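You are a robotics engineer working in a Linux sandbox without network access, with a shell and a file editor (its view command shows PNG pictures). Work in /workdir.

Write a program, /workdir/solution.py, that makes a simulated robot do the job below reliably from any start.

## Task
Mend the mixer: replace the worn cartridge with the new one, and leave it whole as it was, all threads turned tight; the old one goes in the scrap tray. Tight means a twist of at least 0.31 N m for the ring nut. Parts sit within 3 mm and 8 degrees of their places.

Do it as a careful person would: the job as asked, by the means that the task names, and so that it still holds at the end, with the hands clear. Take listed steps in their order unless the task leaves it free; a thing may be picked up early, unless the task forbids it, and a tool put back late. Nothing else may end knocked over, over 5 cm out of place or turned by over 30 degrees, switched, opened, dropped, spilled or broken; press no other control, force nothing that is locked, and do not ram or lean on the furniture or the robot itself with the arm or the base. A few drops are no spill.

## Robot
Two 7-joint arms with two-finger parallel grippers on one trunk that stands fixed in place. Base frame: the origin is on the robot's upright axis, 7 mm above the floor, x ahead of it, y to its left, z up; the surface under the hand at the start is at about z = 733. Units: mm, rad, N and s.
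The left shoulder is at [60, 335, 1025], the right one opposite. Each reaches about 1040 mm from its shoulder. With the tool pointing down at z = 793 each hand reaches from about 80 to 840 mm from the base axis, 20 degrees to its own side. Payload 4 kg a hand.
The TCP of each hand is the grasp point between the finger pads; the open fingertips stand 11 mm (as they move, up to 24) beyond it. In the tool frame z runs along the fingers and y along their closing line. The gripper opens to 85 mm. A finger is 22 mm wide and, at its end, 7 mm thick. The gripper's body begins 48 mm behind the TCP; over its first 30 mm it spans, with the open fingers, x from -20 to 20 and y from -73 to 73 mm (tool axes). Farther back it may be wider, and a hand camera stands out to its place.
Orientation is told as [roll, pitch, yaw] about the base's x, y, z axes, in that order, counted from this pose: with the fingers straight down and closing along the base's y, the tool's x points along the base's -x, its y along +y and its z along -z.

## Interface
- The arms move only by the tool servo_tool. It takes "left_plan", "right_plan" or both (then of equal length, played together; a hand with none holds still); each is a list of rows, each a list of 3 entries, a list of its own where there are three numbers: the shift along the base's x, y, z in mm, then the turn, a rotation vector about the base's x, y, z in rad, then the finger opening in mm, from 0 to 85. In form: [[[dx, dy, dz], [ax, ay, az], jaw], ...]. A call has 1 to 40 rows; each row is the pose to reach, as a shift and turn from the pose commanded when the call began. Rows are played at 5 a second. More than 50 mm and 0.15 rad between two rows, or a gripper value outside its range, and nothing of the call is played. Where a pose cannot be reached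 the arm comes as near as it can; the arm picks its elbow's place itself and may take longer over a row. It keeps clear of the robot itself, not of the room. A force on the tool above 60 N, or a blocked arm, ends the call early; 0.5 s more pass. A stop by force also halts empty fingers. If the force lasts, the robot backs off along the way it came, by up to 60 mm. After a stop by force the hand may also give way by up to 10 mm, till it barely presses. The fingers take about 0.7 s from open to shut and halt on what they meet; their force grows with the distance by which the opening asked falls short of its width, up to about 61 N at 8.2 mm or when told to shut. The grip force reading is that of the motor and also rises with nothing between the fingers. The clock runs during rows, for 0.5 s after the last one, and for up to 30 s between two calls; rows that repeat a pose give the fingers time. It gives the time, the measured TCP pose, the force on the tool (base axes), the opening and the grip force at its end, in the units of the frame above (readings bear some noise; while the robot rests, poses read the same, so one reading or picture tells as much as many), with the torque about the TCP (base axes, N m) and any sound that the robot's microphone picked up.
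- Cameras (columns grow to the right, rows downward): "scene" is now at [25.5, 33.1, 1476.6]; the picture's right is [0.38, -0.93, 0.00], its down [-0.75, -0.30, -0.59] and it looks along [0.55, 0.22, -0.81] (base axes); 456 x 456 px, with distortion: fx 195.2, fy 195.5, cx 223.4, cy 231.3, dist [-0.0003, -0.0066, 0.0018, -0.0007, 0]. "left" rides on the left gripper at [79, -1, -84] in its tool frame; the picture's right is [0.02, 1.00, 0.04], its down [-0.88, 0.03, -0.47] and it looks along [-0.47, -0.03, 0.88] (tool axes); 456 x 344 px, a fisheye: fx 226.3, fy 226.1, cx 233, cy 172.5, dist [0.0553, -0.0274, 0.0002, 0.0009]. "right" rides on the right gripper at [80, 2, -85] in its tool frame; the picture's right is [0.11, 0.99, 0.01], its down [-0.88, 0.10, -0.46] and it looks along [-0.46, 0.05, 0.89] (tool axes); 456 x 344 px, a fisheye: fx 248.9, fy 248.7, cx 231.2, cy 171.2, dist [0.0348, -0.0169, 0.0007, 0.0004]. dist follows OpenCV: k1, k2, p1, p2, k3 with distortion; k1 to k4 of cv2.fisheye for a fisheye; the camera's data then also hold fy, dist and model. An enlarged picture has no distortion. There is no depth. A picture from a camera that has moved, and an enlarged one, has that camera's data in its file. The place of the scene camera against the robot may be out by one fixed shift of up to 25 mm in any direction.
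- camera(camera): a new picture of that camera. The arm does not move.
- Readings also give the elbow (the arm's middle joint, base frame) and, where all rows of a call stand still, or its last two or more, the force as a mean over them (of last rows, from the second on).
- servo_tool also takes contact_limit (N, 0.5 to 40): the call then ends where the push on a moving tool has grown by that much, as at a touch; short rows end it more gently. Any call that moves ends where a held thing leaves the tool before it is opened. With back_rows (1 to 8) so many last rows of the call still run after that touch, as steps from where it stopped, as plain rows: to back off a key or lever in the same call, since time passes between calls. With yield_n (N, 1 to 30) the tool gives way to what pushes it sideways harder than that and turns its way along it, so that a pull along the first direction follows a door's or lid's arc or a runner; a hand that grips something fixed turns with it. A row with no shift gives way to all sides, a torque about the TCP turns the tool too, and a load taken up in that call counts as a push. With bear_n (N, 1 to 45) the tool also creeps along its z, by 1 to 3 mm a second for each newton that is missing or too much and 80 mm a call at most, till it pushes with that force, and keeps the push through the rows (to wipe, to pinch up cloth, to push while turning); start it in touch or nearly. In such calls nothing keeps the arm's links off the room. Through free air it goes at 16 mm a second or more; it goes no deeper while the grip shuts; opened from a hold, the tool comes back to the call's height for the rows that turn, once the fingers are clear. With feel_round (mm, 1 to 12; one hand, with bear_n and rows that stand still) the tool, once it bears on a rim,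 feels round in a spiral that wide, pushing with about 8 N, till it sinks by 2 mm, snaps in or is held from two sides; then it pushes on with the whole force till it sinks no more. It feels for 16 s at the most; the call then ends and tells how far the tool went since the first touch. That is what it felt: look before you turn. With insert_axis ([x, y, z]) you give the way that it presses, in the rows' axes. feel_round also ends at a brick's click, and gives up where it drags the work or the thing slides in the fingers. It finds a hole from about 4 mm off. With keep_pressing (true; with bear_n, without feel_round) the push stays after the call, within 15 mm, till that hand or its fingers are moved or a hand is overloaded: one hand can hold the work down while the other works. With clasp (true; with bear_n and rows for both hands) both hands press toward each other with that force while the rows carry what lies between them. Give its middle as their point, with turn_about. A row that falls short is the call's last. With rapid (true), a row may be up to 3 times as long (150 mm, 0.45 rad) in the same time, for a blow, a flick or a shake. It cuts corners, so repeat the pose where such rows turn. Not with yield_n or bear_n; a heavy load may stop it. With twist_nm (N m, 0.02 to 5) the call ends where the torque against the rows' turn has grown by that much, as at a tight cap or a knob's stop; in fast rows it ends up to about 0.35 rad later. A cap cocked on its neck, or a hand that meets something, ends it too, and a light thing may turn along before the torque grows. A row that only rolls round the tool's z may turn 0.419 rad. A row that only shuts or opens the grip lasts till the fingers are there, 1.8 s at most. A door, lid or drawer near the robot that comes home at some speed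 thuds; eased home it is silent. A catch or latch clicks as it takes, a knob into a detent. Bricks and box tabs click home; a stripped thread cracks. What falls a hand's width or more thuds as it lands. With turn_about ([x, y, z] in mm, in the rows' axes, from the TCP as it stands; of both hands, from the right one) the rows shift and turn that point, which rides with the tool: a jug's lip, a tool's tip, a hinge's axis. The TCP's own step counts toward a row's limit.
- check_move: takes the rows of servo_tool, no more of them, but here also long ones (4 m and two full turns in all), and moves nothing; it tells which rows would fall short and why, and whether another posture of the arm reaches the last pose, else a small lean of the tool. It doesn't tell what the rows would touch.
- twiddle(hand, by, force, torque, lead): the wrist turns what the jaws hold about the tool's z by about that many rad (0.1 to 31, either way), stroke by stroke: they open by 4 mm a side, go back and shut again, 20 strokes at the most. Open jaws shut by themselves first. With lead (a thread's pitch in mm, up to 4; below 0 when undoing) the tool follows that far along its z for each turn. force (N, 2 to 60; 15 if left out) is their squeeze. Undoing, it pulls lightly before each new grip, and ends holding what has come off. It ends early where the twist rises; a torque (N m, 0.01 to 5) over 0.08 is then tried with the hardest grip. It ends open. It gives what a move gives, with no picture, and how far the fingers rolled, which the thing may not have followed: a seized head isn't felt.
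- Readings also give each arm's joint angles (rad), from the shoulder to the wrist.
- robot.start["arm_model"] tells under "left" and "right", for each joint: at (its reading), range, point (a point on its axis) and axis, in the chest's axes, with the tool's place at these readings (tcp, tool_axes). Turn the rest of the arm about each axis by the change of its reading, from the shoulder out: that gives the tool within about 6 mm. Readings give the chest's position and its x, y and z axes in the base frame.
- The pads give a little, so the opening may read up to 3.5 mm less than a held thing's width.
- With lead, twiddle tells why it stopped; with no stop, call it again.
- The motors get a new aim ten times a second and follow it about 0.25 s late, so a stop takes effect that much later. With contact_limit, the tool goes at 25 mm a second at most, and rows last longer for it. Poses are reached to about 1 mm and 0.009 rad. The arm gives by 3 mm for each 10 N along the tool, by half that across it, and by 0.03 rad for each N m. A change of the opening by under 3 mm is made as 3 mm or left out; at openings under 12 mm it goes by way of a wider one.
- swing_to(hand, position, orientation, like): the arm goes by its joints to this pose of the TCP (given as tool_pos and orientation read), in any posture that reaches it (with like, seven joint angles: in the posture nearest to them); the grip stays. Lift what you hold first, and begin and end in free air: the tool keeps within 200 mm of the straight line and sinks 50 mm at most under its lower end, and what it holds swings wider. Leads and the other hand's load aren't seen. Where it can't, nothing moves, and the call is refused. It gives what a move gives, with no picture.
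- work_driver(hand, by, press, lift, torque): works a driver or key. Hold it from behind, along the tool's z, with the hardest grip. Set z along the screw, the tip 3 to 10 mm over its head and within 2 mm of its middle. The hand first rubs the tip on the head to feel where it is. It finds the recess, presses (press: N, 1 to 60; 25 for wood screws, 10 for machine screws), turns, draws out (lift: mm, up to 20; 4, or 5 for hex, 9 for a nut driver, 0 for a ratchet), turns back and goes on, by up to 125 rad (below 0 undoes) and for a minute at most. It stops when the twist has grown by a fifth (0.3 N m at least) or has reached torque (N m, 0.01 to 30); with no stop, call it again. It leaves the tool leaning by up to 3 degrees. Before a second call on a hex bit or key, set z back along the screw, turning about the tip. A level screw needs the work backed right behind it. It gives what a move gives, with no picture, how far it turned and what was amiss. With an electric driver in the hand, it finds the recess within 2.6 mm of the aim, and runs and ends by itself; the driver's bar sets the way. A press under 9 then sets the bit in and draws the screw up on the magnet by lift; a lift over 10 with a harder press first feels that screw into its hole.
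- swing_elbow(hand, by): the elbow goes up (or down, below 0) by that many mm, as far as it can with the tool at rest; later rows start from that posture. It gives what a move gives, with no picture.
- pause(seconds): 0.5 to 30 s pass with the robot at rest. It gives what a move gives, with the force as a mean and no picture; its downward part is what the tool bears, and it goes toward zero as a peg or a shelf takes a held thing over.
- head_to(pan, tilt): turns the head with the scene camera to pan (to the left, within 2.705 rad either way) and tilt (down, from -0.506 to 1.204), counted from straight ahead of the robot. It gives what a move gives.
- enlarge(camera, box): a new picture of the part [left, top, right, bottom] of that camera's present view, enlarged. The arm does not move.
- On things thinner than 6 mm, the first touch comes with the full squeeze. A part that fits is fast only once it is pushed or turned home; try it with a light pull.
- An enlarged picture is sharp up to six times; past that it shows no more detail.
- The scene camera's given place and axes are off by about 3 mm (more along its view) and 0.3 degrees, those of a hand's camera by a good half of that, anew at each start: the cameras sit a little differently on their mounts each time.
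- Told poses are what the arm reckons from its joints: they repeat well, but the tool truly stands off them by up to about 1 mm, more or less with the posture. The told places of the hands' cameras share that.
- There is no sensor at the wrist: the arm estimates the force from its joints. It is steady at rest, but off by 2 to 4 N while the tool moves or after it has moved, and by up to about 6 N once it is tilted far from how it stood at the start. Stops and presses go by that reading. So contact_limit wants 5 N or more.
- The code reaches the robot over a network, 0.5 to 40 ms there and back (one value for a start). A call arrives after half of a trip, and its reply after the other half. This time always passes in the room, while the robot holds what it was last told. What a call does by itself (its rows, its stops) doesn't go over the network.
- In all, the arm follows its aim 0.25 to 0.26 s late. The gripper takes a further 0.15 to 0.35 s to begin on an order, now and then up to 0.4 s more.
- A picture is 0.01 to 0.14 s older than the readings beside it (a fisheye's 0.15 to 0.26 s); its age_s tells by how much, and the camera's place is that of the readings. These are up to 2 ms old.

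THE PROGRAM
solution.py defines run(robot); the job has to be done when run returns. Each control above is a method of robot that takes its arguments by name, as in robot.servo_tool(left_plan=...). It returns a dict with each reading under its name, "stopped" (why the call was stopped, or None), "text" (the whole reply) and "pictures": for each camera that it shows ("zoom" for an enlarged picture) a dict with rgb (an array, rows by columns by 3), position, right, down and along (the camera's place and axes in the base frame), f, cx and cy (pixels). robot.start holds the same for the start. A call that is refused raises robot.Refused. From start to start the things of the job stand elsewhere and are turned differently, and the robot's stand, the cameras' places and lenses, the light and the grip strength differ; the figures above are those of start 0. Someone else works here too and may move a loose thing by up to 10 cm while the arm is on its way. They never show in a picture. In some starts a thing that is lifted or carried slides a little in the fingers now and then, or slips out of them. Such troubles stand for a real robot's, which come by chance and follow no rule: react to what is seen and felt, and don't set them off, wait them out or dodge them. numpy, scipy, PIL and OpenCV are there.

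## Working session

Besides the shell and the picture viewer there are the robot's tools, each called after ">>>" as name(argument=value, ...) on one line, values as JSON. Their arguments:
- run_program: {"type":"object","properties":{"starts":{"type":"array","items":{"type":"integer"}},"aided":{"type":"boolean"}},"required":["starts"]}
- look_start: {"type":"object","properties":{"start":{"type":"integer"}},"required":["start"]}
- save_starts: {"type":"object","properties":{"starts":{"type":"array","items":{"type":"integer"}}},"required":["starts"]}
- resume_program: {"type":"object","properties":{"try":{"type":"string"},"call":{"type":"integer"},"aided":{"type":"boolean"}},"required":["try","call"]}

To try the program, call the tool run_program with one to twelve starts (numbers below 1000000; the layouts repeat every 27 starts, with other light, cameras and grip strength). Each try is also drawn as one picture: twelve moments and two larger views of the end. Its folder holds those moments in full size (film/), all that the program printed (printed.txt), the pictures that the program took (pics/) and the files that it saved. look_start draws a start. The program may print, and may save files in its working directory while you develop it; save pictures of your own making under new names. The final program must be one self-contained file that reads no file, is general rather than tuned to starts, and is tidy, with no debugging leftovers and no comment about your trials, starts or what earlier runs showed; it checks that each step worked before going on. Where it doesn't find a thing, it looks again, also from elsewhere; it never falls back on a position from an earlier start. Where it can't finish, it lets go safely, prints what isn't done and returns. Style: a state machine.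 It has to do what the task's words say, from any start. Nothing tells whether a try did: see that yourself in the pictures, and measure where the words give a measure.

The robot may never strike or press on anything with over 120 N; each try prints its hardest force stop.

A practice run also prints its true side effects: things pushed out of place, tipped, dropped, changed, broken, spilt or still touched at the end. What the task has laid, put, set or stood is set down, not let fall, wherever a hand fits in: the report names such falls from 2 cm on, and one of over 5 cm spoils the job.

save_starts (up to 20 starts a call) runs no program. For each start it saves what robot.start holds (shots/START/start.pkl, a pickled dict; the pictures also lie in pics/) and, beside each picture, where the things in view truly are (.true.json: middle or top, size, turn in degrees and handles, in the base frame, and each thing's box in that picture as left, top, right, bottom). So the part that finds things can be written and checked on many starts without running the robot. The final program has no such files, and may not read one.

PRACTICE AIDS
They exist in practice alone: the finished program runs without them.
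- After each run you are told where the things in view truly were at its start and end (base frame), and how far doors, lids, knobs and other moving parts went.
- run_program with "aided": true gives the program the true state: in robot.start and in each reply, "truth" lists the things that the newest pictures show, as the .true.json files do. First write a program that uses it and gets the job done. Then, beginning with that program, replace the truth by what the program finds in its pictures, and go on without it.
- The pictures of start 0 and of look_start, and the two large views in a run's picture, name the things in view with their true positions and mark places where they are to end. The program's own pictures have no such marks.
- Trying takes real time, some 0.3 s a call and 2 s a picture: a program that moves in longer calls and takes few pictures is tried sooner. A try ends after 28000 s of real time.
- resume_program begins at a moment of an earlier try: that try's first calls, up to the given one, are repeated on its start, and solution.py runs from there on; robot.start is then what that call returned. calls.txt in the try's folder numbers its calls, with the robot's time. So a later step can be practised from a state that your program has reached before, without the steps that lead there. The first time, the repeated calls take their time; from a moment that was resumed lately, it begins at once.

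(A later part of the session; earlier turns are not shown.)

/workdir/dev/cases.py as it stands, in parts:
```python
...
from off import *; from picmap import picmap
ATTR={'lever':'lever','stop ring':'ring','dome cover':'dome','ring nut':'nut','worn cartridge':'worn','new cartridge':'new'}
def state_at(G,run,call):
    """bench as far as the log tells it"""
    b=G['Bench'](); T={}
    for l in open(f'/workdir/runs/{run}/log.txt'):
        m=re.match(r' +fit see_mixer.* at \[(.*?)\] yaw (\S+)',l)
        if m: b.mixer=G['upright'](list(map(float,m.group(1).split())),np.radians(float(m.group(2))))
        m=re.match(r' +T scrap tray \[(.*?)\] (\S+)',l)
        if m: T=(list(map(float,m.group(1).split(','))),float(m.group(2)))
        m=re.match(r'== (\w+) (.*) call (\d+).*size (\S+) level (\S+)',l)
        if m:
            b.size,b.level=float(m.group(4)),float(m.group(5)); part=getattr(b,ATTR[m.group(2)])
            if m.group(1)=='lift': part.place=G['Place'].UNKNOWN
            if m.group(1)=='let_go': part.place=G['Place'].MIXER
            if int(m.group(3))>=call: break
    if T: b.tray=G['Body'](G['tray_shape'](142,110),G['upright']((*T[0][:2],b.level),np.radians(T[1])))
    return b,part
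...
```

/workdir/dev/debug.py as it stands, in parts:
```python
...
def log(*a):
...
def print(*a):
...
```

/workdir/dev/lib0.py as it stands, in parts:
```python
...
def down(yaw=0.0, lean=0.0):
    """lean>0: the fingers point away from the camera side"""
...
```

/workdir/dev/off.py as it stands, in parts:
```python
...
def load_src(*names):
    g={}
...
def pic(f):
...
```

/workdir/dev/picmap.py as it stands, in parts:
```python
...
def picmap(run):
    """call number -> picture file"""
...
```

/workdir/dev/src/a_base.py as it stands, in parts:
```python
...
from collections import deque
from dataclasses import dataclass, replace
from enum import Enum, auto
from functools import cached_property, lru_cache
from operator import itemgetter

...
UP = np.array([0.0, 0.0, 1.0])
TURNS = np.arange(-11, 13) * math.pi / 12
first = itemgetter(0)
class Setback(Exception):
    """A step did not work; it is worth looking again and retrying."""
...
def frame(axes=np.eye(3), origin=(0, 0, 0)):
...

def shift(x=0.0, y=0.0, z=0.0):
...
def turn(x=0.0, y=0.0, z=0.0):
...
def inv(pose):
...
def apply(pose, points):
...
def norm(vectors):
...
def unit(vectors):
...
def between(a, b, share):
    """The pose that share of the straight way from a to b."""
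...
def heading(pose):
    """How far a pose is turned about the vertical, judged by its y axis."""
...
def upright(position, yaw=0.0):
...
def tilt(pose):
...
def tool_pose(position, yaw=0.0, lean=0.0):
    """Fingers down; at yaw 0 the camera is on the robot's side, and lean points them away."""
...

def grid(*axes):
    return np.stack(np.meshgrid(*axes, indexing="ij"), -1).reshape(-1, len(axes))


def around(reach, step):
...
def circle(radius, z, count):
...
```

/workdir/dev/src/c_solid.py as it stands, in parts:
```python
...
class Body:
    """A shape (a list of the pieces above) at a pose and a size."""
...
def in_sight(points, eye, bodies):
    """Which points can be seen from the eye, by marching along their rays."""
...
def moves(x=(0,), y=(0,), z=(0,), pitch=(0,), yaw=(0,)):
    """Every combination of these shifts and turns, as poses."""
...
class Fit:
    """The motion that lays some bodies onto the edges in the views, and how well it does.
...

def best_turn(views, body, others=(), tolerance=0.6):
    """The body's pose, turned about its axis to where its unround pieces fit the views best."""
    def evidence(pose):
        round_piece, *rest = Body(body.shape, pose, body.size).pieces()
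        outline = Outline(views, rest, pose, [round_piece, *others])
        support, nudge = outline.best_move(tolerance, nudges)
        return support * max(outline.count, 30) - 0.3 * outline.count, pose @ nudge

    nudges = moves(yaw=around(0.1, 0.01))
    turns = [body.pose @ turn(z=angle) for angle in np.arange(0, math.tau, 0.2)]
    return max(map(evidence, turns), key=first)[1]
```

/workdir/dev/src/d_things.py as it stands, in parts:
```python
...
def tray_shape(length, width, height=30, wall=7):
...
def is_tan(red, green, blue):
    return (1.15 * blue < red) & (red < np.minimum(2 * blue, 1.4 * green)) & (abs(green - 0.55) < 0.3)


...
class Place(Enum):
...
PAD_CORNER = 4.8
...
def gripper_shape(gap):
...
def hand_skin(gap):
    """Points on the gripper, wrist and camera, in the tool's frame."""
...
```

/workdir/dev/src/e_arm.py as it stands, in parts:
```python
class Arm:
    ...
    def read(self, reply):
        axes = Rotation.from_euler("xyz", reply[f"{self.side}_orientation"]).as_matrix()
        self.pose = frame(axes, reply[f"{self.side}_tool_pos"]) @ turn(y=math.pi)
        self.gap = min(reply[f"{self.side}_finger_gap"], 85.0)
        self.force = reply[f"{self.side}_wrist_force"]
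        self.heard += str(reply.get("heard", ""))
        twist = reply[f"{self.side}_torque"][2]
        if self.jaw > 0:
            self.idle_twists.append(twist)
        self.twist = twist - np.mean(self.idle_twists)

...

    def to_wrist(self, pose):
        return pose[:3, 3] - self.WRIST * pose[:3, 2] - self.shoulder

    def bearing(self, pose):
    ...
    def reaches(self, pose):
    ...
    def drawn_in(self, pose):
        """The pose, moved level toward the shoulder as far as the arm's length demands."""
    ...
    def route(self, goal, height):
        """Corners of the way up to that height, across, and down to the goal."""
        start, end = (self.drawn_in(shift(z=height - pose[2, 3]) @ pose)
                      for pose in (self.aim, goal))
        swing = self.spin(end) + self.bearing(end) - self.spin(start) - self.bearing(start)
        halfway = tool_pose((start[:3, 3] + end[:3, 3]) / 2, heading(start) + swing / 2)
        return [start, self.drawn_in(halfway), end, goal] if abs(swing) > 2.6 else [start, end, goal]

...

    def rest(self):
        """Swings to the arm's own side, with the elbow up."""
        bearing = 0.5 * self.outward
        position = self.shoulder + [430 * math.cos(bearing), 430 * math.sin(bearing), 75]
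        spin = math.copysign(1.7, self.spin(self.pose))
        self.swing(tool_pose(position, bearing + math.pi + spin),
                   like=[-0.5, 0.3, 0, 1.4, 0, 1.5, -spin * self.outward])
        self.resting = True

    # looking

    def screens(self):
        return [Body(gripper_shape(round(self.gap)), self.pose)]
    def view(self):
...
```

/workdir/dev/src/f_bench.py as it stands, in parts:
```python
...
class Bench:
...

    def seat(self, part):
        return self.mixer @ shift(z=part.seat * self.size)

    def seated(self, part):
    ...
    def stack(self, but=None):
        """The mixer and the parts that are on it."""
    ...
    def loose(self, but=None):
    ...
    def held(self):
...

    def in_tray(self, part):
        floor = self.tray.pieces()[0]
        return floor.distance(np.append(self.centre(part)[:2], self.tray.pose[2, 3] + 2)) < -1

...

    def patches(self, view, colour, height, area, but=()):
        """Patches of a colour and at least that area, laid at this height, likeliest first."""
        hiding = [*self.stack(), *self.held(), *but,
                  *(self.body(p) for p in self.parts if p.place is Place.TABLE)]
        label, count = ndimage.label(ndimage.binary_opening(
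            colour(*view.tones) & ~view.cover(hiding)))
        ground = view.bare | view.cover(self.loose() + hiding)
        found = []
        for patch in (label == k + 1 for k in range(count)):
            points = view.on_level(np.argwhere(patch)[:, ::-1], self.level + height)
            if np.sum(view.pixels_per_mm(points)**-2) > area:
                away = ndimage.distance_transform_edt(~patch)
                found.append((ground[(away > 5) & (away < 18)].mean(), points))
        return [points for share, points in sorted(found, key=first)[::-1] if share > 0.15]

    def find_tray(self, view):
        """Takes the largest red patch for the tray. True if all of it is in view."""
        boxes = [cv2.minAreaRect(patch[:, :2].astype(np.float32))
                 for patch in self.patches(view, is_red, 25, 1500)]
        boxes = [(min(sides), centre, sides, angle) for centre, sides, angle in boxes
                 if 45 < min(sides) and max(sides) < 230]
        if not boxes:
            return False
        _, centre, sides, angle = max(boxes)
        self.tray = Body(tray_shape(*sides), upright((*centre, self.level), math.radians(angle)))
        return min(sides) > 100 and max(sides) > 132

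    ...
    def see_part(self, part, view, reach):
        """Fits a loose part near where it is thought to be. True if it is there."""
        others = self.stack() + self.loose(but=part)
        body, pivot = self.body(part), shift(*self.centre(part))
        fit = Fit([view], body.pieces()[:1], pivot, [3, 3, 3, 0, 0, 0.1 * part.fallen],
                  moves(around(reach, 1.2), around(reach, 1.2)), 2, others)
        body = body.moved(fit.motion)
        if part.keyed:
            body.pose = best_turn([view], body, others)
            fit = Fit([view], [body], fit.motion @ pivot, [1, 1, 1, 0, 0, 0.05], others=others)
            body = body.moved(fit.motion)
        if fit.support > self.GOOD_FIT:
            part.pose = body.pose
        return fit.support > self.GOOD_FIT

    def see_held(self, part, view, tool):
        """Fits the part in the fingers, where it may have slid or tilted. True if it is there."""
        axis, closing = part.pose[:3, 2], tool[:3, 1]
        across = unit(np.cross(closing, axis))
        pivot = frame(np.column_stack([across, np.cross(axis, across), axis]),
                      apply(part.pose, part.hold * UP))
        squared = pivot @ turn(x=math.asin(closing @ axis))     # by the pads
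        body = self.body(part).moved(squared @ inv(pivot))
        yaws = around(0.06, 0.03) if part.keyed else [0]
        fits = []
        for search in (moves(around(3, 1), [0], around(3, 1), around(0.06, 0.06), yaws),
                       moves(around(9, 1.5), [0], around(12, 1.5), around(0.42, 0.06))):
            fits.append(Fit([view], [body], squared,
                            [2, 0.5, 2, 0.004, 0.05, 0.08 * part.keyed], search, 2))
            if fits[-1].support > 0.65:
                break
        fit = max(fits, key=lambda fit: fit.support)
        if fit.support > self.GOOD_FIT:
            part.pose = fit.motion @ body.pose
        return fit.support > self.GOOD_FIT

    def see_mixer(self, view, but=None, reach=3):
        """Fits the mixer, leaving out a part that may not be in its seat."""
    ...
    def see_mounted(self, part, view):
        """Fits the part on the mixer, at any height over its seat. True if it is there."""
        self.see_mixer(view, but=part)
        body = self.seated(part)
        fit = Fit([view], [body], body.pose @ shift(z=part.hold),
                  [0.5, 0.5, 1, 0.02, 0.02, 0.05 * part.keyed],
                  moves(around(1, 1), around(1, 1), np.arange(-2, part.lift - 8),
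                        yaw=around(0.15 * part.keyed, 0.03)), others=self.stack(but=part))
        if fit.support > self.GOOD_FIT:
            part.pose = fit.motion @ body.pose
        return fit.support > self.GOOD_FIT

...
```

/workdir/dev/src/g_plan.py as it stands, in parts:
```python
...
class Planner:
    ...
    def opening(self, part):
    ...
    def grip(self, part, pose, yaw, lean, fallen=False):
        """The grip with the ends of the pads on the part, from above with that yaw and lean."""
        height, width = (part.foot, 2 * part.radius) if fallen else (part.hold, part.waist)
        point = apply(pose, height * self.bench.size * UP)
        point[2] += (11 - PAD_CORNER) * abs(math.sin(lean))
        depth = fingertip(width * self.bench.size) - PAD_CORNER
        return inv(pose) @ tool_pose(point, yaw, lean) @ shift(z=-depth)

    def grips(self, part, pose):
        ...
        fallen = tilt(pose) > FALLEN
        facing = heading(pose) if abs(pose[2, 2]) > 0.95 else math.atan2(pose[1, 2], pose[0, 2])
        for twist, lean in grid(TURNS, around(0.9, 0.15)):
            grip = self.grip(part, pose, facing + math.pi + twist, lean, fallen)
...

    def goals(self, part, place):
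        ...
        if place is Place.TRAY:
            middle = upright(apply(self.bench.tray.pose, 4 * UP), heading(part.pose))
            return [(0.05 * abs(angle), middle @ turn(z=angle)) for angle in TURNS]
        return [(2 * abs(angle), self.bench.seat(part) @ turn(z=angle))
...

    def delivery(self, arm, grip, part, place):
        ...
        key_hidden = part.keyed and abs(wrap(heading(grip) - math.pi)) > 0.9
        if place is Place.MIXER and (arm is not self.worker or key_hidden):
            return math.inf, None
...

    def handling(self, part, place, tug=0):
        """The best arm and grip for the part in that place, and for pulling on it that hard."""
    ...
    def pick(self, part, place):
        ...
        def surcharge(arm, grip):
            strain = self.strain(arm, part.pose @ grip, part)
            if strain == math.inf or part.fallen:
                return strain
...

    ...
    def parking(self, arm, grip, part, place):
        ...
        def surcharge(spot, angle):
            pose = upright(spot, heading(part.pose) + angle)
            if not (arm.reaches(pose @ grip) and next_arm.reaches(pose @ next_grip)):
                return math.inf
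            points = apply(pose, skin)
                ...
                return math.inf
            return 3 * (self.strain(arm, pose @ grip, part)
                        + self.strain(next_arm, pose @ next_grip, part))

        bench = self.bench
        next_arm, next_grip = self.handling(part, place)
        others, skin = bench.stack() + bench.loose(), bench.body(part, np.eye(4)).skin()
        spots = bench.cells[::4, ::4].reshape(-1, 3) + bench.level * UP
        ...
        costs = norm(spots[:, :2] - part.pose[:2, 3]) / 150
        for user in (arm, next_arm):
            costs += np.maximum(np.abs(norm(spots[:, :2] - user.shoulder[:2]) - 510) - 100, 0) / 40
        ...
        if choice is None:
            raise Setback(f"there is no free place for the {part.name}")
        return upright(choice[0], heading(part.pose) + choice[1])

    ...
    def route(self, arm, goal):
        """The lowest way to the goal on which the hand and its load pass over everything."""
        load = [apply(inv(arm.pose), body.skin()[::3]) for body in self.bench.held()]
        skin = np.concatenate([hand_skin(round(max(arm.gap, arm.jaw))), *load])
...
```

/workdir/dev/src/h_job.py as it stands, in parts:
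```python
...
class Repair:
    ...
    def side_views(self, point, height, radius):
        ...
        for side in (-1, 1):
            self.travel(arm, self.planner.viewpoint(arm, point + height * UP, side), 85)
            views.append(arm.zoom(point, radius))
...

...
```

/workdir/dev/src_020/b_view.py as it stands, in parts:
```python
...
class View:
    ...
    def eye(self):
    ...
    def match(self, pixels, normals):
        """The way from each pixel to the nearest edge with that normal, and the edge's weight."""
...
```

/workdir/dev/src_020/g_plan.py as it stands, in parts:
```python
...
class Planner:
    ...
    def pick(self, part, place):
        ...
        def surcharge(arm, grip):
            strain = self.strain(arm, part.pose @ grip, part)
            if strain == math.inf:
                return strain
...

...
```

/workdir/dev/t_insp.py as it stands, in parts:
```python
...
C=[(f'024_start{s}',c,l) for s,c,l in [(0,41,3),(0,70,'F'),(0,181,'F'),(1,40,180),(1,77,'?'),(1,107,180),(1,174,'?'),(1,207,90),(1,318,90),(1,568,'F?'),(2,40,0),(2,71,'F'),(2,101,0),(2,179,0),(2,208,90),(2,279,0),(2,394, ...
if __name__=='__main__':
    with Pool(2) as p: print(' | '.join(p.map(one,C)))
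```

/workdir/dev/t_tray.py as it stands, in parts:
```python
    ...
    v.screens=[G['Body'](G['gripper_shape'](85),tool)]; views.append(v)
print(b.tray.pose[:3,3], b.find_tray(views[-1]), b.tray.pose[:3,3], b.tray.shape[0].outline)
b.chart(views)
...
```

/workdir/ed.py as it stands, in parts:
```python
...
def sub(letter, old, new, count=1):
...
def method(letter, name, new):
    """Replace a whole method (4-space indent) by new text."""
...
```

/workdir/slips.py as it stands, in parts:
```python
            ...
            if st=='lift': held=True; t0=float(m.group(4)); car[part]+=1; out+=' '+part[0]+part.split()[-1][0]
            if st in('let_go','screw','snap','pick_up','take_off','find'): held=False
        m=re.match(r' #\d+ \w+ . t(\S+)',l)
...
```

View /workdir/tmp/a.png

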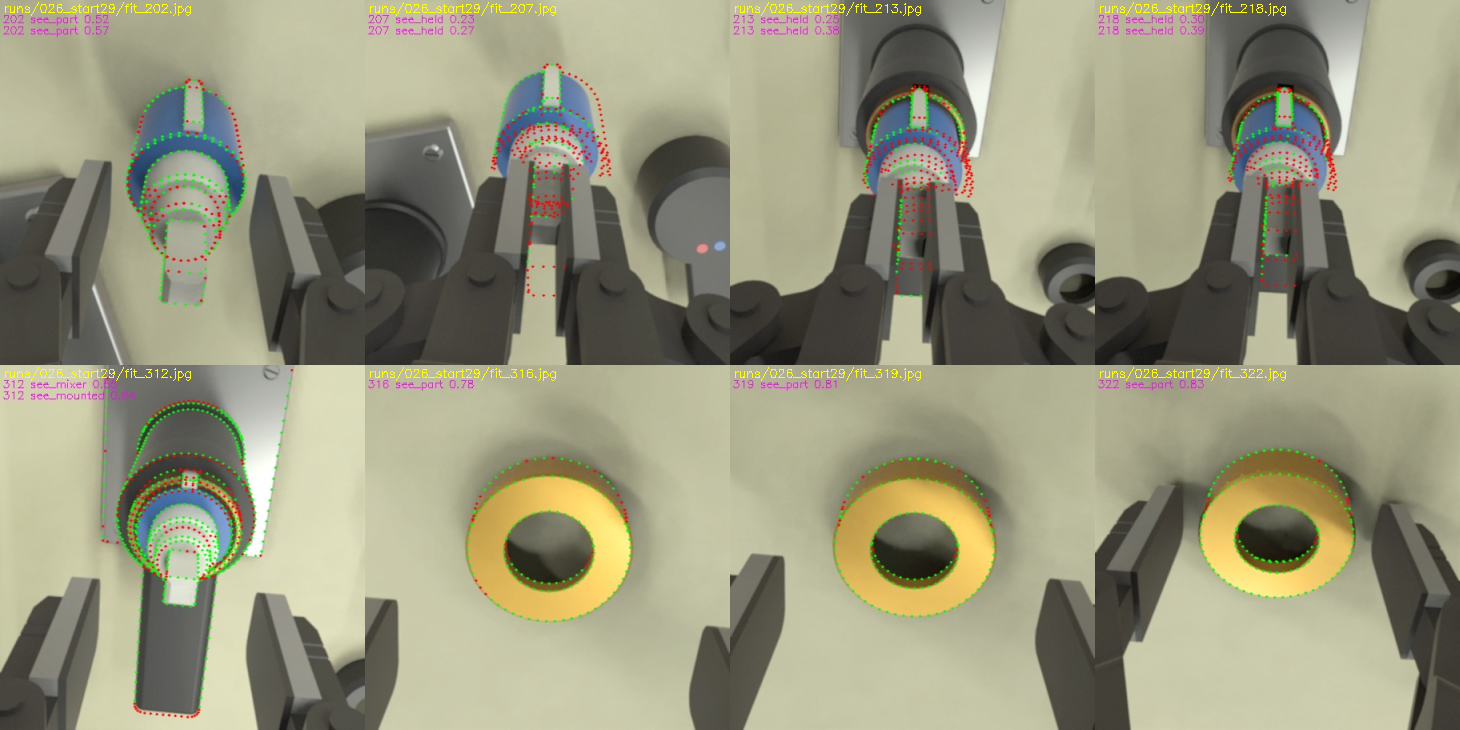

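```bash
cd /workdir && cat dev/picmap.py && cat > dev/t_mount.py <<'E'
from cases import *
from multiprocessing import Pool
G=load_src('abcdefg'); globals().update({k:G[k] for k in 'Fit moves around shift Place Body gripper_shape frame turn Rotation inv'.split()})
ORDER=['lever','ring','dome','nut','worn']
def cases(run):
    pm=picmap(run); st=None; out=[]
    for l in open(f'/workdir/runs/{run}/log.txt'):
        m=re.match(r'== (\w+) (.*) call (\d+)',l)
        if m: st,part,c0=m.group(1),m.group(2),int(m.group(3))
        m=re.match(r' #\d+ \w+ . t.*-> (.*?) \| (.*?) F .* gap (\S+)',l)
        if m: tool=(list(map(float,m.group(1).split())),list(map(float,m.group(2).split())),float(m.group(3)))
        m=re.match(r' #(\d+) enlarge',l)
        if m: n=int(m.group(1))
        m=re.match(r' +fit see_mixer.* at \[(.*?)\] yaw (\S+)',l)
        if m: mix=(list(map(float,m.group(1).split())),np.radians(float(m.group(2))))
        if 'fit see_mounted' in l and st in('take_off','let_go'): out.append((run,c0,n,pm[n],st,part,tool,mix))
    return out
def both(b,p,v):
    body=b.seated(p); r=[]
    for zs in (np.arange(-1,2),np.arange(2,p.lift-8)):
        f=Fit([v],[body],body.pose@shift(z=p.hold),[0.5,0.5,0.5,0.02,0.02,0.05*p.keyed],moves(around(1,1),around(1,1),zs,yaw=around(0.15*p.keyed,0.03)),others=b.stack(but=p))
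        r+=[f.support,(f.motion@body.pose)[2,3]-body.pose[2,3]]
    return r
def one(c):
    run,c0,n,f,st,part,tool,mix=c
    b,p=state_at(G,run,c0); p=getattr(b,ATTR[part]); b.mixer=G['upright'](*mix)
    k=ORDER.index(ATTR[part]) if part!='new cartridge' else 4
    for i,nm in enumerate(ORDER): getattr(b,nm).place=Place.MIXER if i>=k else Place.UNKNOWN
    p=getattr(b,ORDER[k])
    T=frame(Rotation.from_euler('xyz',tool[1]).as_matrix(),tool[0])@turn(y=np.pi)
    v=G['View'](pic(f),screens=[Body(gripper_shape(round(tool[2])),T)])
    b.see_mixer(v,but=p); r=both(b,p,v)
    a=[0]*4
    if k: b.see_mixer(v); a=both(b,getattr(b,ORDER[k-1]),v)
    return run,n,part,r,a
if __name__=='__main__':
    C=sum((cases(d.split('/')[-1]) for d in sorted(glob.glob('/workdir/runs/026*'))),[])
    C+=[c for d in sorted(glob.glob('/workdir/runs/020*')) for c in cases(d.split('/')[-1]) if 'worn' in c[5]]
    R=Pool(2).map(one,C); pickle.dump(R,open('/workdir/tmp/mount.pkl','wb'))
    for part in ATTR:
        r=np.array([x[3] for x in R if x[2]==part]); a=np.array([x[4] for x in R if x[2]==part])
        print(part,len(r),'seated sup',np.percentile(r[:,0],[0,10,50]),'dz',np.percentile(r[:,1],[0,50,100]),'margin',np.sort(r[:,0]-r[:,2])[:4],'| next absent: seated',np.sort(a[:,0])[-3:],'raised',np.sort(a[:,2])[-3:])
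E
cd dev && time OMP_NUM_THREADS=1 python t_mount.py
```

```text
import glob,re
def picmap(run):
    """call number -> picture file"""
    calls=[int(m.group(1)) for l in open(f'/workdir/runs/{run}/log.txt') for m in [re.match(r' #(\d+) (enlarge|camera)',l)] if m]
    files=sorted((f for f in glob.glob(f'/workdir/runs/{run}/pics/*.png') if not f.split('/')[-1].startswith('000')),key=lambda f:int(f.split('/')[-1].split('_')[0]))
    return dict(zip(calls,files))
lever 21 seated sup [0.63 0.67 0.77] dz [-0.75  0.97  1.97] margin [-0.06 -0.02 -0.01 -0.01] | next absent: seated [0 0 0] raised [0 0 0]
stop ring 21 seated sup [0.55 0.56 0.65] dz [-0.86  0.08  0.99] margin [-0.01  0.01  0.02  0.02] | next absent: seated [0.1  0.12 0.12] raised [0.09 0.1  0.1 ]
dome cover 21 seated sup [0.45 0.5  0.61] dz [-1.32 -0.02  0.45] margin [0.   0.   0.01 0.01] | next absent: seated [0.31 0.31 0.34] raised [0.26 0.26 0.27]
ring nut 21 seated sup [0.54 0.59 0.69] dz [-1.03  0.65  0.98] margin [-0.01  0.01  0.02  0.02] | next absent: seated [0.22 0.22 0.25] raised [0.18 0.19 0.2 ]
worn cartridge 26 seated sup [0.46 0.5  0.6 ] dz [-0.95  0.72  1.1 ] margin [-0.01 -0.   -0.    0.01] | next absent: seated [0.32 0.37 0.41] raised [0.32 0.35 0.35]
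new cartridge 9 seated sup [0.53 0.56 0.63] dz [-0.9   0.16  0.95] margin [-0.04 -0.03 -0.01 -0.01] | next absent: seated [0.15 0.16 0.17] raised [0.21 0.21 0.22]
real	0m56.251s
user	1m48.710s
sys	0m0.849s
```

```bash
cd /workdir && grep -h -B1 "see_held" runs/026_start*/log.txt | grep -A1 -B1 "see_held" | awk '/see_held/{if(p&&($0~/d \[ *-?[0-9.]+ +-?[0-9.]+ +-?([3-9]|1[0-9])\./))print substr(p,14,42),"|",substr($0,18,40); p=$0; next}{p=""}' | head -20; cp -r dev/src dev/src_026; cat > tmp/e1.py <<'E'
import sys; sys.path.insert(0,'/workdir')
from ed import *
# ---- poses
sub('a','''def grid(*axes):''','''def hanging(tool):
    """The tool pose, tilted the shortest way until the fingers point down."""
    axis = unit(np.cross(UP, tool[:3, 2]))
    return frame((turn(*axis * (math.pi - tilt(tool))) @ tool)[:3, :3], tool[:3, 3])


def grid(*axes):''')
sub('c','''def best_turn(views''','''def likelier(expected, other):
    """Of two fits the expected one, unless the other is clearly better."""
    return other if other.support > expected.support + 0.04 else expected


def best_turn(views''')
sub('d','''    return (1.15 * blue < red) & (red < np.minimum(2 * blue, 1.4 * green)) & (abs(green - 0.55) < 0.3)''',
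'''    warm = (1.15 * blue < red) & (red < np.minimum(2 * blue, 1.4 * green))
    return warm & (abs(green - 0.55) < 0.3)''')
# ---- arm
sub('e','''        self.gap = min(''','''        self.joints = reply[f"{self.side}_joint angles"]
        self.gap = min(''')
sub('e','''    def to_wrist(self, pose):''','''    def pose_at(self, joints):
        model = self.robot.start["arm_model"][self.side]
        pose = shift(*self.robot.start["chest position"])
        for point, axis, at, angle in zip(model["point"], model["axis"], model["at"], joints):
            pose = pose @ shift(*point) @ turn(*np.multiply(axis, angle - at)) @ inv(shift(*point))
        return pose @ frame(np.transpose(model["tool_axes"]), model["tcp"])

    @property
    def contorted(self):
        return (abs(self.joints[4]) > 1.7 or self.joints[5] < 0.1
                or abs(self.spin(self.pose)) > self.SPIN + 0.1)

    def to_wrist(self, pose):''')
sub('e','''        return [start, self.drawn_in(halfway), end, goal] if abs(swing) > 2.6 else [start, end, goal]''',
'''        return [start] + [self.drawn_in(halfway)] * (abs(swing) > 2.6) + [end, goal]''')
method('e','swing','''
    def swing(self, joints):
        goal = self.pose_at(joints) @ turn(y=math.pi)
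        angles = Rotation.from_matrix(goal[:3, :3]).as_euler("xyz")
        self.read(self.robot.swing_to(hand=self.side, position=goal[:3, 3].tolist(),
                                      orientation=angles.tolist(), like=joints.tolist()))
        self.aim = self.pose
''')
method('e','rest','''
    def rest(self):
        """Swings to the arm's own side with the elbow up, in as few stages as it can."""
        posture = [-0.5, 0.3, 0, 1.38, 0, 1.46, math.copysign(1.7, self.joints[6])]
        for stages in (1, 3, 7):
            with suppress(self.robot.Refused):
                for joints in np.linspace(self.joints, posture, stages + 1)[1:]:
                    self.swing(joints)
                self.resting = True
                return
        raise Setback(f"the {self.side} arm finds no way to its side")
''')
sub('a','from dataclasses','from contextlib import suppress\nfrom dataclasses')
# ---- bench
method('f','find_tray','''
    def find_tray(self, view):
        """Takes a red patch of its size amid the table for the tray. True if it is all in view."""
        for patch in self.patches(view, is_red, 25, 1500, amid=0.4):
            centre, sides, angle = cv2.minAreaRect(patch[:, :2].astype(np.float32))
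            if 45 < min(sides) and max(sides) < 200:
                pose = upright((*centre, self.level), math.radians(angle))
                self.tray = Body(tray_shape(*sides), pose)
                return min(sides) > 95 and max(sides) > 128
        return False
''')
sub('f','''    def patches(self, view, colour, height, area, but=()):
        """Patches of a colour and at least that area, laid at this height, likeliest first."""''','''    def patches(self, view, colour, height, area, but=(), amid=0.15):
        """Patches of a colour and at least that area, laid at this height.

        They are ranked by the share of table round them, which must be over amid.
        """''')
sub('f','if share > 0.15]','if share > amid]')
sub('f','''        fits = []
        for search in (moves(around(3, 1), [0], around(3, 1), around(0.06, 0.06), yaws),
                       moves(around(9, 1.5), [0], around(12, 1.5), around(0.42, 0.06))):
            fits.append(Fit([view], [body], squared,
                            [2, 0.5, 2, 0.004, 0.05, 0.08 * part.keyed], search, 2))
            if fits[-1].support > 0.65:
                break
        fit = max(fits, key=lambda fit: fit.support)
''','''        spread = [2, 0.5, 2, 0.004, 0.05, 0.08 * part.keyed]
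        near = moves(around(3, 1), [0], around(3, 1), around(0.06, 0.06), yaws)
        far = moves(around(9, 1.5), [0], around(12, 1.5), around(0.42, 0.06))
        fit = likelier(*(Fit([view], [body], squared, spread, search, 2) for search in (near, far)))
''')
sub('f','''        body = self.seated(part)
        fit = Fit([view], [body], body.pose @ shift(z=part.hold),
                  [0.5, 0.5, 1, 0.02, 0.02, 0.05 * part.keyed],
                  moves(around(1, 1), around(1, 1), np.arange(-2, part.lift - 8),
                        yaw=around(0.15 * part.keyed, 0.03)), others=self.stack(but=part))
''','''        body = self.seated(part)
        fit = likelier(attempt(around(1, 1)), attempt(np.arange(2, part.lift - 8)))
''')
sub('f','''True if it is there."""
        self.see_mixer(view, but=part)''','''True if it is there."""
        def attempt(heights):
            search = moves(around(1, 1), around(1, 1), heights, yaw=around(0.15 * part.keyed, 0.03))
            return Fit([view], [body], body.pose @ shift(z=part.hold),
                       [0.5, 0.5, 0.7, 0.02, 0.02, 0.05 * part.keyed], search,
                       others=self.stack(but=part))

        self.see_mixer(view, but=part)''')
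sub('f','''    def seat(self, part):''','''    def stance(self, part):
        """The held part's pose when put down with its middle over the origin."""
        pose = part.pose if part.fallen else upright((0, 0, 0), heading(part.pose))
        x, y, _ = apply(pose, part.middle * self.size * UP)
        return shift(-x, -y, -self.body(part, pose).skin()[:, 2].min()) @ pose

    def seat(self, part):''')
sub('f','''    def in_tray(self, part):''','''    def at_mixer(self, pose, reach=20):
        return norm(pose[:2, 3] - self.mixer[:2, 3]) < reach

    def in_tray(self, part):''')
# ---- planner
method('g','strain','''
    def backed(self, tool, distance):
        """The tool pose drawn back that far: straight up at the mixer, else along the fingers."""
        return shift(z=distance) @ tool if self.bench.at_mixer(tool) else tool @ shift(z=-distance)

    def strain(self, arm, tool, part):
        """How awkward it is to come down on the part with this tool pose."""
        hover = self.backed(tool, part.lift)
        if not (arm.reaches(tool) and arm.reaches(hover)):
            return math.inf
        bench, skin = self.bench, hand_skin(self.opening(part))
        if apply(tool, skin[skin[:, 2] < -18])[:, 2].min() < bench.level + 6:
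            return math.inf
        way = [tool, between(tool, hover, 0.5), hover, shift(z=30) @ hover]
        points = np.concatenate([apply(pose, skin) for pose in way])
        points[:, 2] = np.maximum(points[:, 2], bench.level + 9)    # low floors do not count
        others = bench.loose(but=part) + bench.stack() * (not bench.at_mixer(tool))
        room = bench.room(points, others).min()
        if room < 3:
            return math.inf
        return 15 / min(room, 25) - 0.6 + 2 * max(abs(arm.spin(tool)) - 2.15, 0)
''')
sub('g','''        point[2] += (11 - PAD_CORNER) * abs(math.sin(lean))
''','''        point[2] += (11 - PAD_CORNER) * abs(math.sin(lean))
        point[2] -= 0.4 * part.radius * math.sin(tilt(pose))        # well round a lying part
''')
sub('g','around(0.9, 0.15)):','around(1.05, 0.15)):')
sub('g','''            middle = upright(apply(self.bench.tray.pose, 4 * UP), heading(part.pose))
            return [(0.05 * abs(angle), middle @ turn(z=angle)) for angle in TURNS]''','''            floor, stance = apply(self.bench.tray.pose, 4 * UP), self.bench.stance(part)
            return [(0.05 * abs(angle), upright(floor, angle) @ stance) for angle in TURNS]''')
sub('g','(arm is not self.worker or key_hidden):','(arm is not self.worker or key_hidden or part.fallen):')
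sub('g','if strain == math.inf or part.fallen:','if strain == math.inf:')
sub('g','''            pose = upright(spot, heading(part.pose) + angle)
            if not (arm.reaches(pose @ grip) and next_arm.reaches(pose @ next_grip)):
                return math.inf''','''            pose = upright(spot, angle) @ stance
            if not all(user.reaches(pose @ hold) for user, hold in users):
                return math.inf''')
sub('g','''            return 3 * (self.strain(arm, pose @ grip, part)
                        + self.strain(next_arm, pose @ next_grip, part))

        bench = self.bench
        next_arm, next_grip = self.handling(part, place)
''','''            return 3 * sum(self.strain(user, pose @ hold, part) for user, hold in users)

        bench, stance = self.bench, self.bench.stance(part)
        users = [(arm, grip)] if part.fallen else [(arm, grip), self.handling(part, place)]
''')
sub('g','for user in (arm, next_arm):','for user, _ in users:')
sub('g','return upright(choice[0], heading(part.pose) + choice[1])','return upright(*choice) @ stance')
method('g','meeting','''
    def lowest_clear(self, tools):
        """How far these tool poses have to be raised to be clear of everything."""
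        points = np.concatenate([apply(tool, hand_skin(85)) for tool in tools])
        others = self.bench.stack() + self.bench.loose()
        return next(rise for rise in count(0, 20)
                    if self.bench.room(points + rise * UP, others).min() > 20)

    def meeting(self, giver, held, part):
        """The part's pose at a hand-over, its top toward the other hand, and that hand's grip."""
        tool = (shift(460, 0, self.bench.level + 150) @ turn(x=giver.outward * math.pi / 2)
                @ tool_pose((0, 0, 0), math.pi))
        grips = [self.grip(part, np.eye(4), heading(held) + side * math.pi / 2, 0)
                 for side in (-1, 1)]
        grip = max(grips, key=lambda grip: (tool @ inv(grip) @ held @ giver.mount)[2, 3])
        rise = self.lowest_clear([hand @ shift(z=-back) for hand in (tool, tool @ inv(grip) @ held)
                                  for back in range(0, 400, 50)])
        return shift(z=rise) @ tool @ inv(grip), grip
''')
method('g','viewpoint','''
    def viewpoints(self, arm, point, height, aside):
        """Two clear tool poses, that high over the point and aside, that see it from two sides."""
        options = []
        for spin in around(2.1, 0.35):
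            above = point + height * UP
            yaw = arm.bearing(tool_pose(above)) + math.pi + spin
            tool = arm.drawn_in(tool_pose(above, yaw) @ shift(x=aside))
            while rise := self.lowest_clear([tool]):
                tool = arm.drawn_in(shift(z=rise) @ tool)
            seen = in_sight(point + circle(15, 0, 12), (tool @ arm.mount)[:3, 3], self.bench.stack())
            options.append((spin, tool, 3 * seen.mean()))
        pair = max(combinations(options, 2),
                   key=lambda pair: pair[0][2] + pair[1][2] + math.sin((pair[1][0] - pair[0][0]) / 1.8))
        return [tool for _, tool, _ in pair]
''')
sub('a','from operator','from itertools import combinations, count\nfrom operator')
sub('g','''        load = [apply(inv(arm.pose), body.skin()[::3]) for body in self.bench.held()]''','''        load = [apply(inv(arm.pose), body.skin()[::3]) for body in self.bench.held() if not arm.jaw]''')
E
python tmp/e1.py; grep -n "count" dev/src/*.py | grep -v "self.count\|outline.count" | head -30
```

```text
eld sup 0.62 d [ 1.3  -0.04 -3.17] deg [0. | sup 0.62 d [ 1.32 -0.05 -3.2 ] deg [0.39
eld sup 0.58 d [-0.83 -0.28  6.76] deg [ 0 | sup 0.58 d [-0.94 -0.28  6.92] deg [0.03
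eld sup 0.23 d [-1.86 -0.25 -2.27] deg [-0 | sup 0.27 d [ -3.06  -0.74 -12.21] deg [ 
eld sup 0.25 d [-3.08  0.07 -3.91] deg [-0 | sup 0.38 d [ -3.01  -0.25 -11.43] deg [-
eld sup 0.30 d [-2.8  -0.24 -3.71] deg [-0 | sup 0.39 d [ -2.25  -0.42 -11.77] deg [-
eld sup 0.52 d [-0.21  0.02  6.77] deg [ 0 | sup 0.53 d [-0.31  0.02  6.89] deg [0.01
eld sup 0.34 d [-0.72  0.13 -4.58] deg [ 0 | sup 0.46 d [ 1.33  0.41 -9.96] deg [ 0.1
eld sup 0.51 d [-0.28  0.03  3.44] deg [-0 | sup 0.51 d [-0.28  0.03  3.44] deg [-0.0
dev/src/a_base.py:14:from itertools import combinations, count
dev/src/a_base.py:124:def circle(radius, z, count):
dev/src/a_base.py:125:    angle = (np.arange(count) + 0.5) * math.tau / count
dev/src/a_base.py:126:    return np.stack([radius * np.cos(angle), radius * np.sin(angle), np.full(count, z)], -1)
dev/src/b_view.py:86:        largest = np.argmax(np.bincount(label.ravel(), minlength=2)[1:]) + 1
dev/src/c_solid.py:87:    count = max(int(1.8 * math.sqrt(norm(b - a)) - 1), 0)
dev/src/c_solid.py:88:    points = a + np.outer((np.arange(count) + 0.5) / max(count, 1), b - a)
dev/src/c_solid.py:89:    return points, np.tile(unit(b - a), (count, 1))
dev/src/c_solid.py:227:    three shifts and three turns may then be off; 0 fixes it. Both count in the pivot's frame.
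dev/src/d_things.py:55:FALLEN = 0.8                        # the tilt beyond which a part no longer counts as standing
dev/src/e_arm.py:101:        count = min(math.ceil(max(distance / step, angle / 0.1, 1)), 40)
dev/src/e_arm.py:102:        rows = [self.row(between(self.aim, goal, (k + 1) / count)) for k in range(count)]
dev/src/e_arm.py:108:        count = min(math.ceil(max(distance / 26, math.sqrt(distance) / 2, angle / 0.095, 1)), 39)
dev/src/e_arm.py:109:        shares = np.minimum(np.arange(1, count + 2) / count, 1)
dev/src/e_arm.py:128:        count = math.ceil(abs(angle) / step)
dev/src/e_arm.py:129:        shares = np.minimum(np.arange(1, count + rest + 1) / count, 1).tolist()
dev/src/f_bench.py:127:        label, count = ndimage.label(ndimage.binary_opening(
dev/src/f_bench.py:131:        for patch in (label == k + 1 for k in range(count)):
dev/src/g_plan.py:53:        points[:, 2] = np.maximum(points[:, 2], bench.level + 9)    # low floors do not count
dev/src/g_plan.py:155:        return next(rise for rise in count(0, 20)
```

```bash
cd /workdir && for s in 27 29; do n=$(grep -B8 "see_held.* 6\.7[67]\]" runs/026_start$s/log.txt | grep -o "#[0-9]* enlarge" | tail -1 | tr -dc 0-9); python seg.py 026_start$s $((n-3)) $((n+7)) "T dome" | cut -c1-150; F="$F runs/026_start$s/fit_$n.jpg"; done; python mont.py tmp/a.png 2 1.3 $F
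```

```text
 fit see_part sup 0.54 d [0.01 0.57 0.14] deg [0. 0. 0.] at [501.27 580.41 732.87] yaw -83.9
 #278 l t449.1 2x[0.0 0.0 0.0|0 0 0.00|0] -> 502.0 580.2 757.3 | -0.004 -0.004 1.677 F -1.0 -0.9 1.4 Tz 0.07 gap 51.3
 T dome cover [502.0, 581.0, 743.0] -84.0 0 [733.0, 754.0]
== lift dome cover call 278 t 449.1
 #279 l t451.6 10x[0.0 0.0 55.0|0 0 0.00|0] -> 501.5 580.1 812.6 | -0.004 -0.004 1.677 F -1.4 0.3 -1.1 Tz -0.05 gap 50.8
 T dome cover [502.0, 580.0, 805.0] -84.0 0 [794.0, 816.0]
 fit see_held sup 0.58 d [-0.83 -0.28 6.76] deg [ 0.03 0.43 -0. ] at [501.83 579.96 794.88] yaw -83.9
 fit see_held sup 0.58 d [-0.94 -0.28 6.92] deg [0.03 0.52 0. ] at [501.84 579.84 795.04] yaw -83.9
== choose dome cover call 280 t 451.6
== fit dome cover call 280 t 451.6
 T dome cover [502.0, 580.0, 805.0] -84.0 0 [794.0, 815.0]
 #282 l t453.9 7x[0.0 0.0 113.6|0 0 0.00|0] -> 501.6 579.8 926.5 | -0.004 -0.004 1.677 F -0.4 0.5 -0.9 Tz -0.05 gap 50.8
 T dome cover [502.0, 580.0, 919.0] -84.0 0 [908.0, 930.0]
 #283 l t456.4 10x[146.9 -151.0 -0.3|0 0 0.00|0] -> 648.8 428.9 925.8 | -0.004 -0.004 1.677 F 0.8 -0.5 0.3 Tz 0.13 gap 50.8
 T dome cover [649.0, 429.0, 918.0] -84.0 0 [908.0, 929.0]
 #284 l t457.7 4x[-0.2 -0.1 -23.9|0 0 0.00|0] -> 648.4 429.2 901.8 | -0.002 -0.004 1.677 F 0.9 0.2 0.8 Tz 0.24 gap 50.8
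 T dome cover [649.0, 429.0, 894.0] -84.0 0 [884.0, 905.0]
 fit see_held sup 0.56 d [-0.22 -0.23 0.21] deg [ 0.03 0.27 -0. ] at [648.95 428.83 884.3 ] yaw -83.9
 fit see_held sup 0.56 d [-0.22 -0.23 0.21] deg [ 0.03 0.27 -0. ] at [648.95 428.83 884.3 ] yaw -83.9
 fit see_mixer sup 0.59 d [0.72 0.39 0.84] deg [-0.01 0.16 -0.04] at [649.09 428.18 733.98] yaw -83.9
 #286 l t459.4 3x[0.2 -0.8 -4.3|0 0 -0.00|0] -> 648.3 427.9 897.3 | -0.002 -0.004 1.677 F 1.0 0.6 1.3 Tz 0.19 gap 50.8
 T dome cover [648.0, 428.0, 890.0] -84.0 0 [879.0, 901.0]
 #287 l t463.0 15x[0.2 0.1 -56.1|0 0 0.00|0] {'contact_limit': 6.0} -> 649.0 428.1 849.2 | 0.000 -0.012 1.677 F -0.5 -0.5 1.8 Tz 0.14 gap 50.8 STOP ro
 T dome cover [649.0, 428.0, 842.0] -84.0 0 [831.0, 852.0]
 #424 l t757.4 7x[0.0 0.0 111.3|0 0 0.00|0] -> 559.8 419.6 936.3 | 0.002 0.002 1.546 F 0.3 1.0 -0.8 Tz -0.12 gap 51.5 
 T dome cover [560.0, 419.0, 925.0] -91.0 0 [914.0, 935.0]
 #425 l t759.9 10x[135.1 -159.9 -0.1|0 0 0.01|0] -> 694.6 259.6 935.9 | -0.005 -0.003 1.557 F 0.5 1.9 -1.4 Tz -0.09 gap 51.2 
 T dome cover [694.0, 259.0, 931.0] -91.0 0 [920.0, 941.0]
 #426 l t761.0 3x[0.1 0.1 -11.9|0 0 -0.00|0] -> 694.8 259.5 924.2 | 0.002 -0.002 1.557 F 2.6 0.1 -1.1 Tz -0.08 gap 51.2 
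 T dome cover [695.0, 259.0, 919.0] -91.0 0 [908.0, 930.0]
 fit see_held sup 0.52 d [-0.21 0.02 6.77] deg [ 0.02 0.09 -0. ] at [694.58 260.19 907.83] yaw -90.8
 fit see_held sup 0.53 d [-0.31 0.02 6.89] deg [0.01 0.18 0. ] at [694.59 260.08 907.95] yaw -90.8
 fit see_mixer sup 0.51 d [ 1.36 -0.44 -1.11] deg [ 0.2 0.15 -0.18] at [694.66 259.58 746.47] yaw -91.2
 #428 l t762.8 3x[-0.4 -0.9 -8.1|0 0 -0.00|0] -> 694.7 258.8 915.8 | 0.002 -0.002 1.548 F 1.7 1.7 0.1 Tz -0.01 gap 51.2 
 T dome cover [694.0, 259.0, 910.0] -92.0 0 [900.0, 921.0]
 T dome cover [694.0, 259.0, 910.0] -91.0 0 [900.0, 921.0]
 fit see_held sup 0.53 d [ 0.07 0.13 -0. ] deg [ 0. -0.06 0. ] at [694.36 259.46 899.55] yaw -91.3
 fit see_held sup 0.53 d [ 0.07 0.13 -0. ] deg [ 0. -0.06 0. ] at [694.36 259.46 899.55] yaw -91.3
 fit see_mixer sup 0.58 d [-0.38 0.12 -0.21] deg [0.2 0.15 0.01] at [694.79 259.95 746.26] yaw -91.2
 #430 l t764.5 3x[0.1 0.3 -5.1|0 0 0.00|0] -> 694.8 259.2 911.0 | 0.002 -0.002 1.548 F 1.3 2.6 -0.2 Tz -0.07 gap 51.2 
 T dome cover [694.0, 259.0, 906.0] -91.0 0 [895.0, 917.0]
 #431 l t767.5 15x[-0.0 -0.1 -56.3|0 0 0.00|0] {'contact_limit': 6.0} -> 694.6 259.3 874.5 | 0.002 -0.002 1.548 F -0.2 3.6 -1.1 Tz 0.05 gap 51.2 STOP 
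 T dome cover [694.0, 259.0, 869.0] -91.0 0 [858.0, 880.0]
 #432 l t770.4 1x[0.0 0.0 0.0|0 0 0.00|0] {'bear_n': 10, 'feel_round': 3} -> 694.5 259.3 865.5 | 0.011 0.000 1.548 F 0.5 2.0 -1.5 Tz -0.01 gap 51.2 ST
 T dome cover [694.0, 259.0, 860.0] -91.0 1 [849.0, 871.0]
 #433 l t771.4 3x[0.0 0.0 -10.9|0 -0.01 0.00|0] {'contact_limit': 6.0} -> 694.3 259.3 865.5 | 0.007 0.000 1.548 F 0.8 1.2 -0.7 Tz -0.02 gap 51.2 STOP 
 #434 l t772.6 3x[0.2 0.2 -5.0|0 0 0.00|0] -> 694.3 259.3 865.5 | 0.007 0.000 1.548 F -3.8 1.4 6.8 Tz 0.0 gap 51.2 
```

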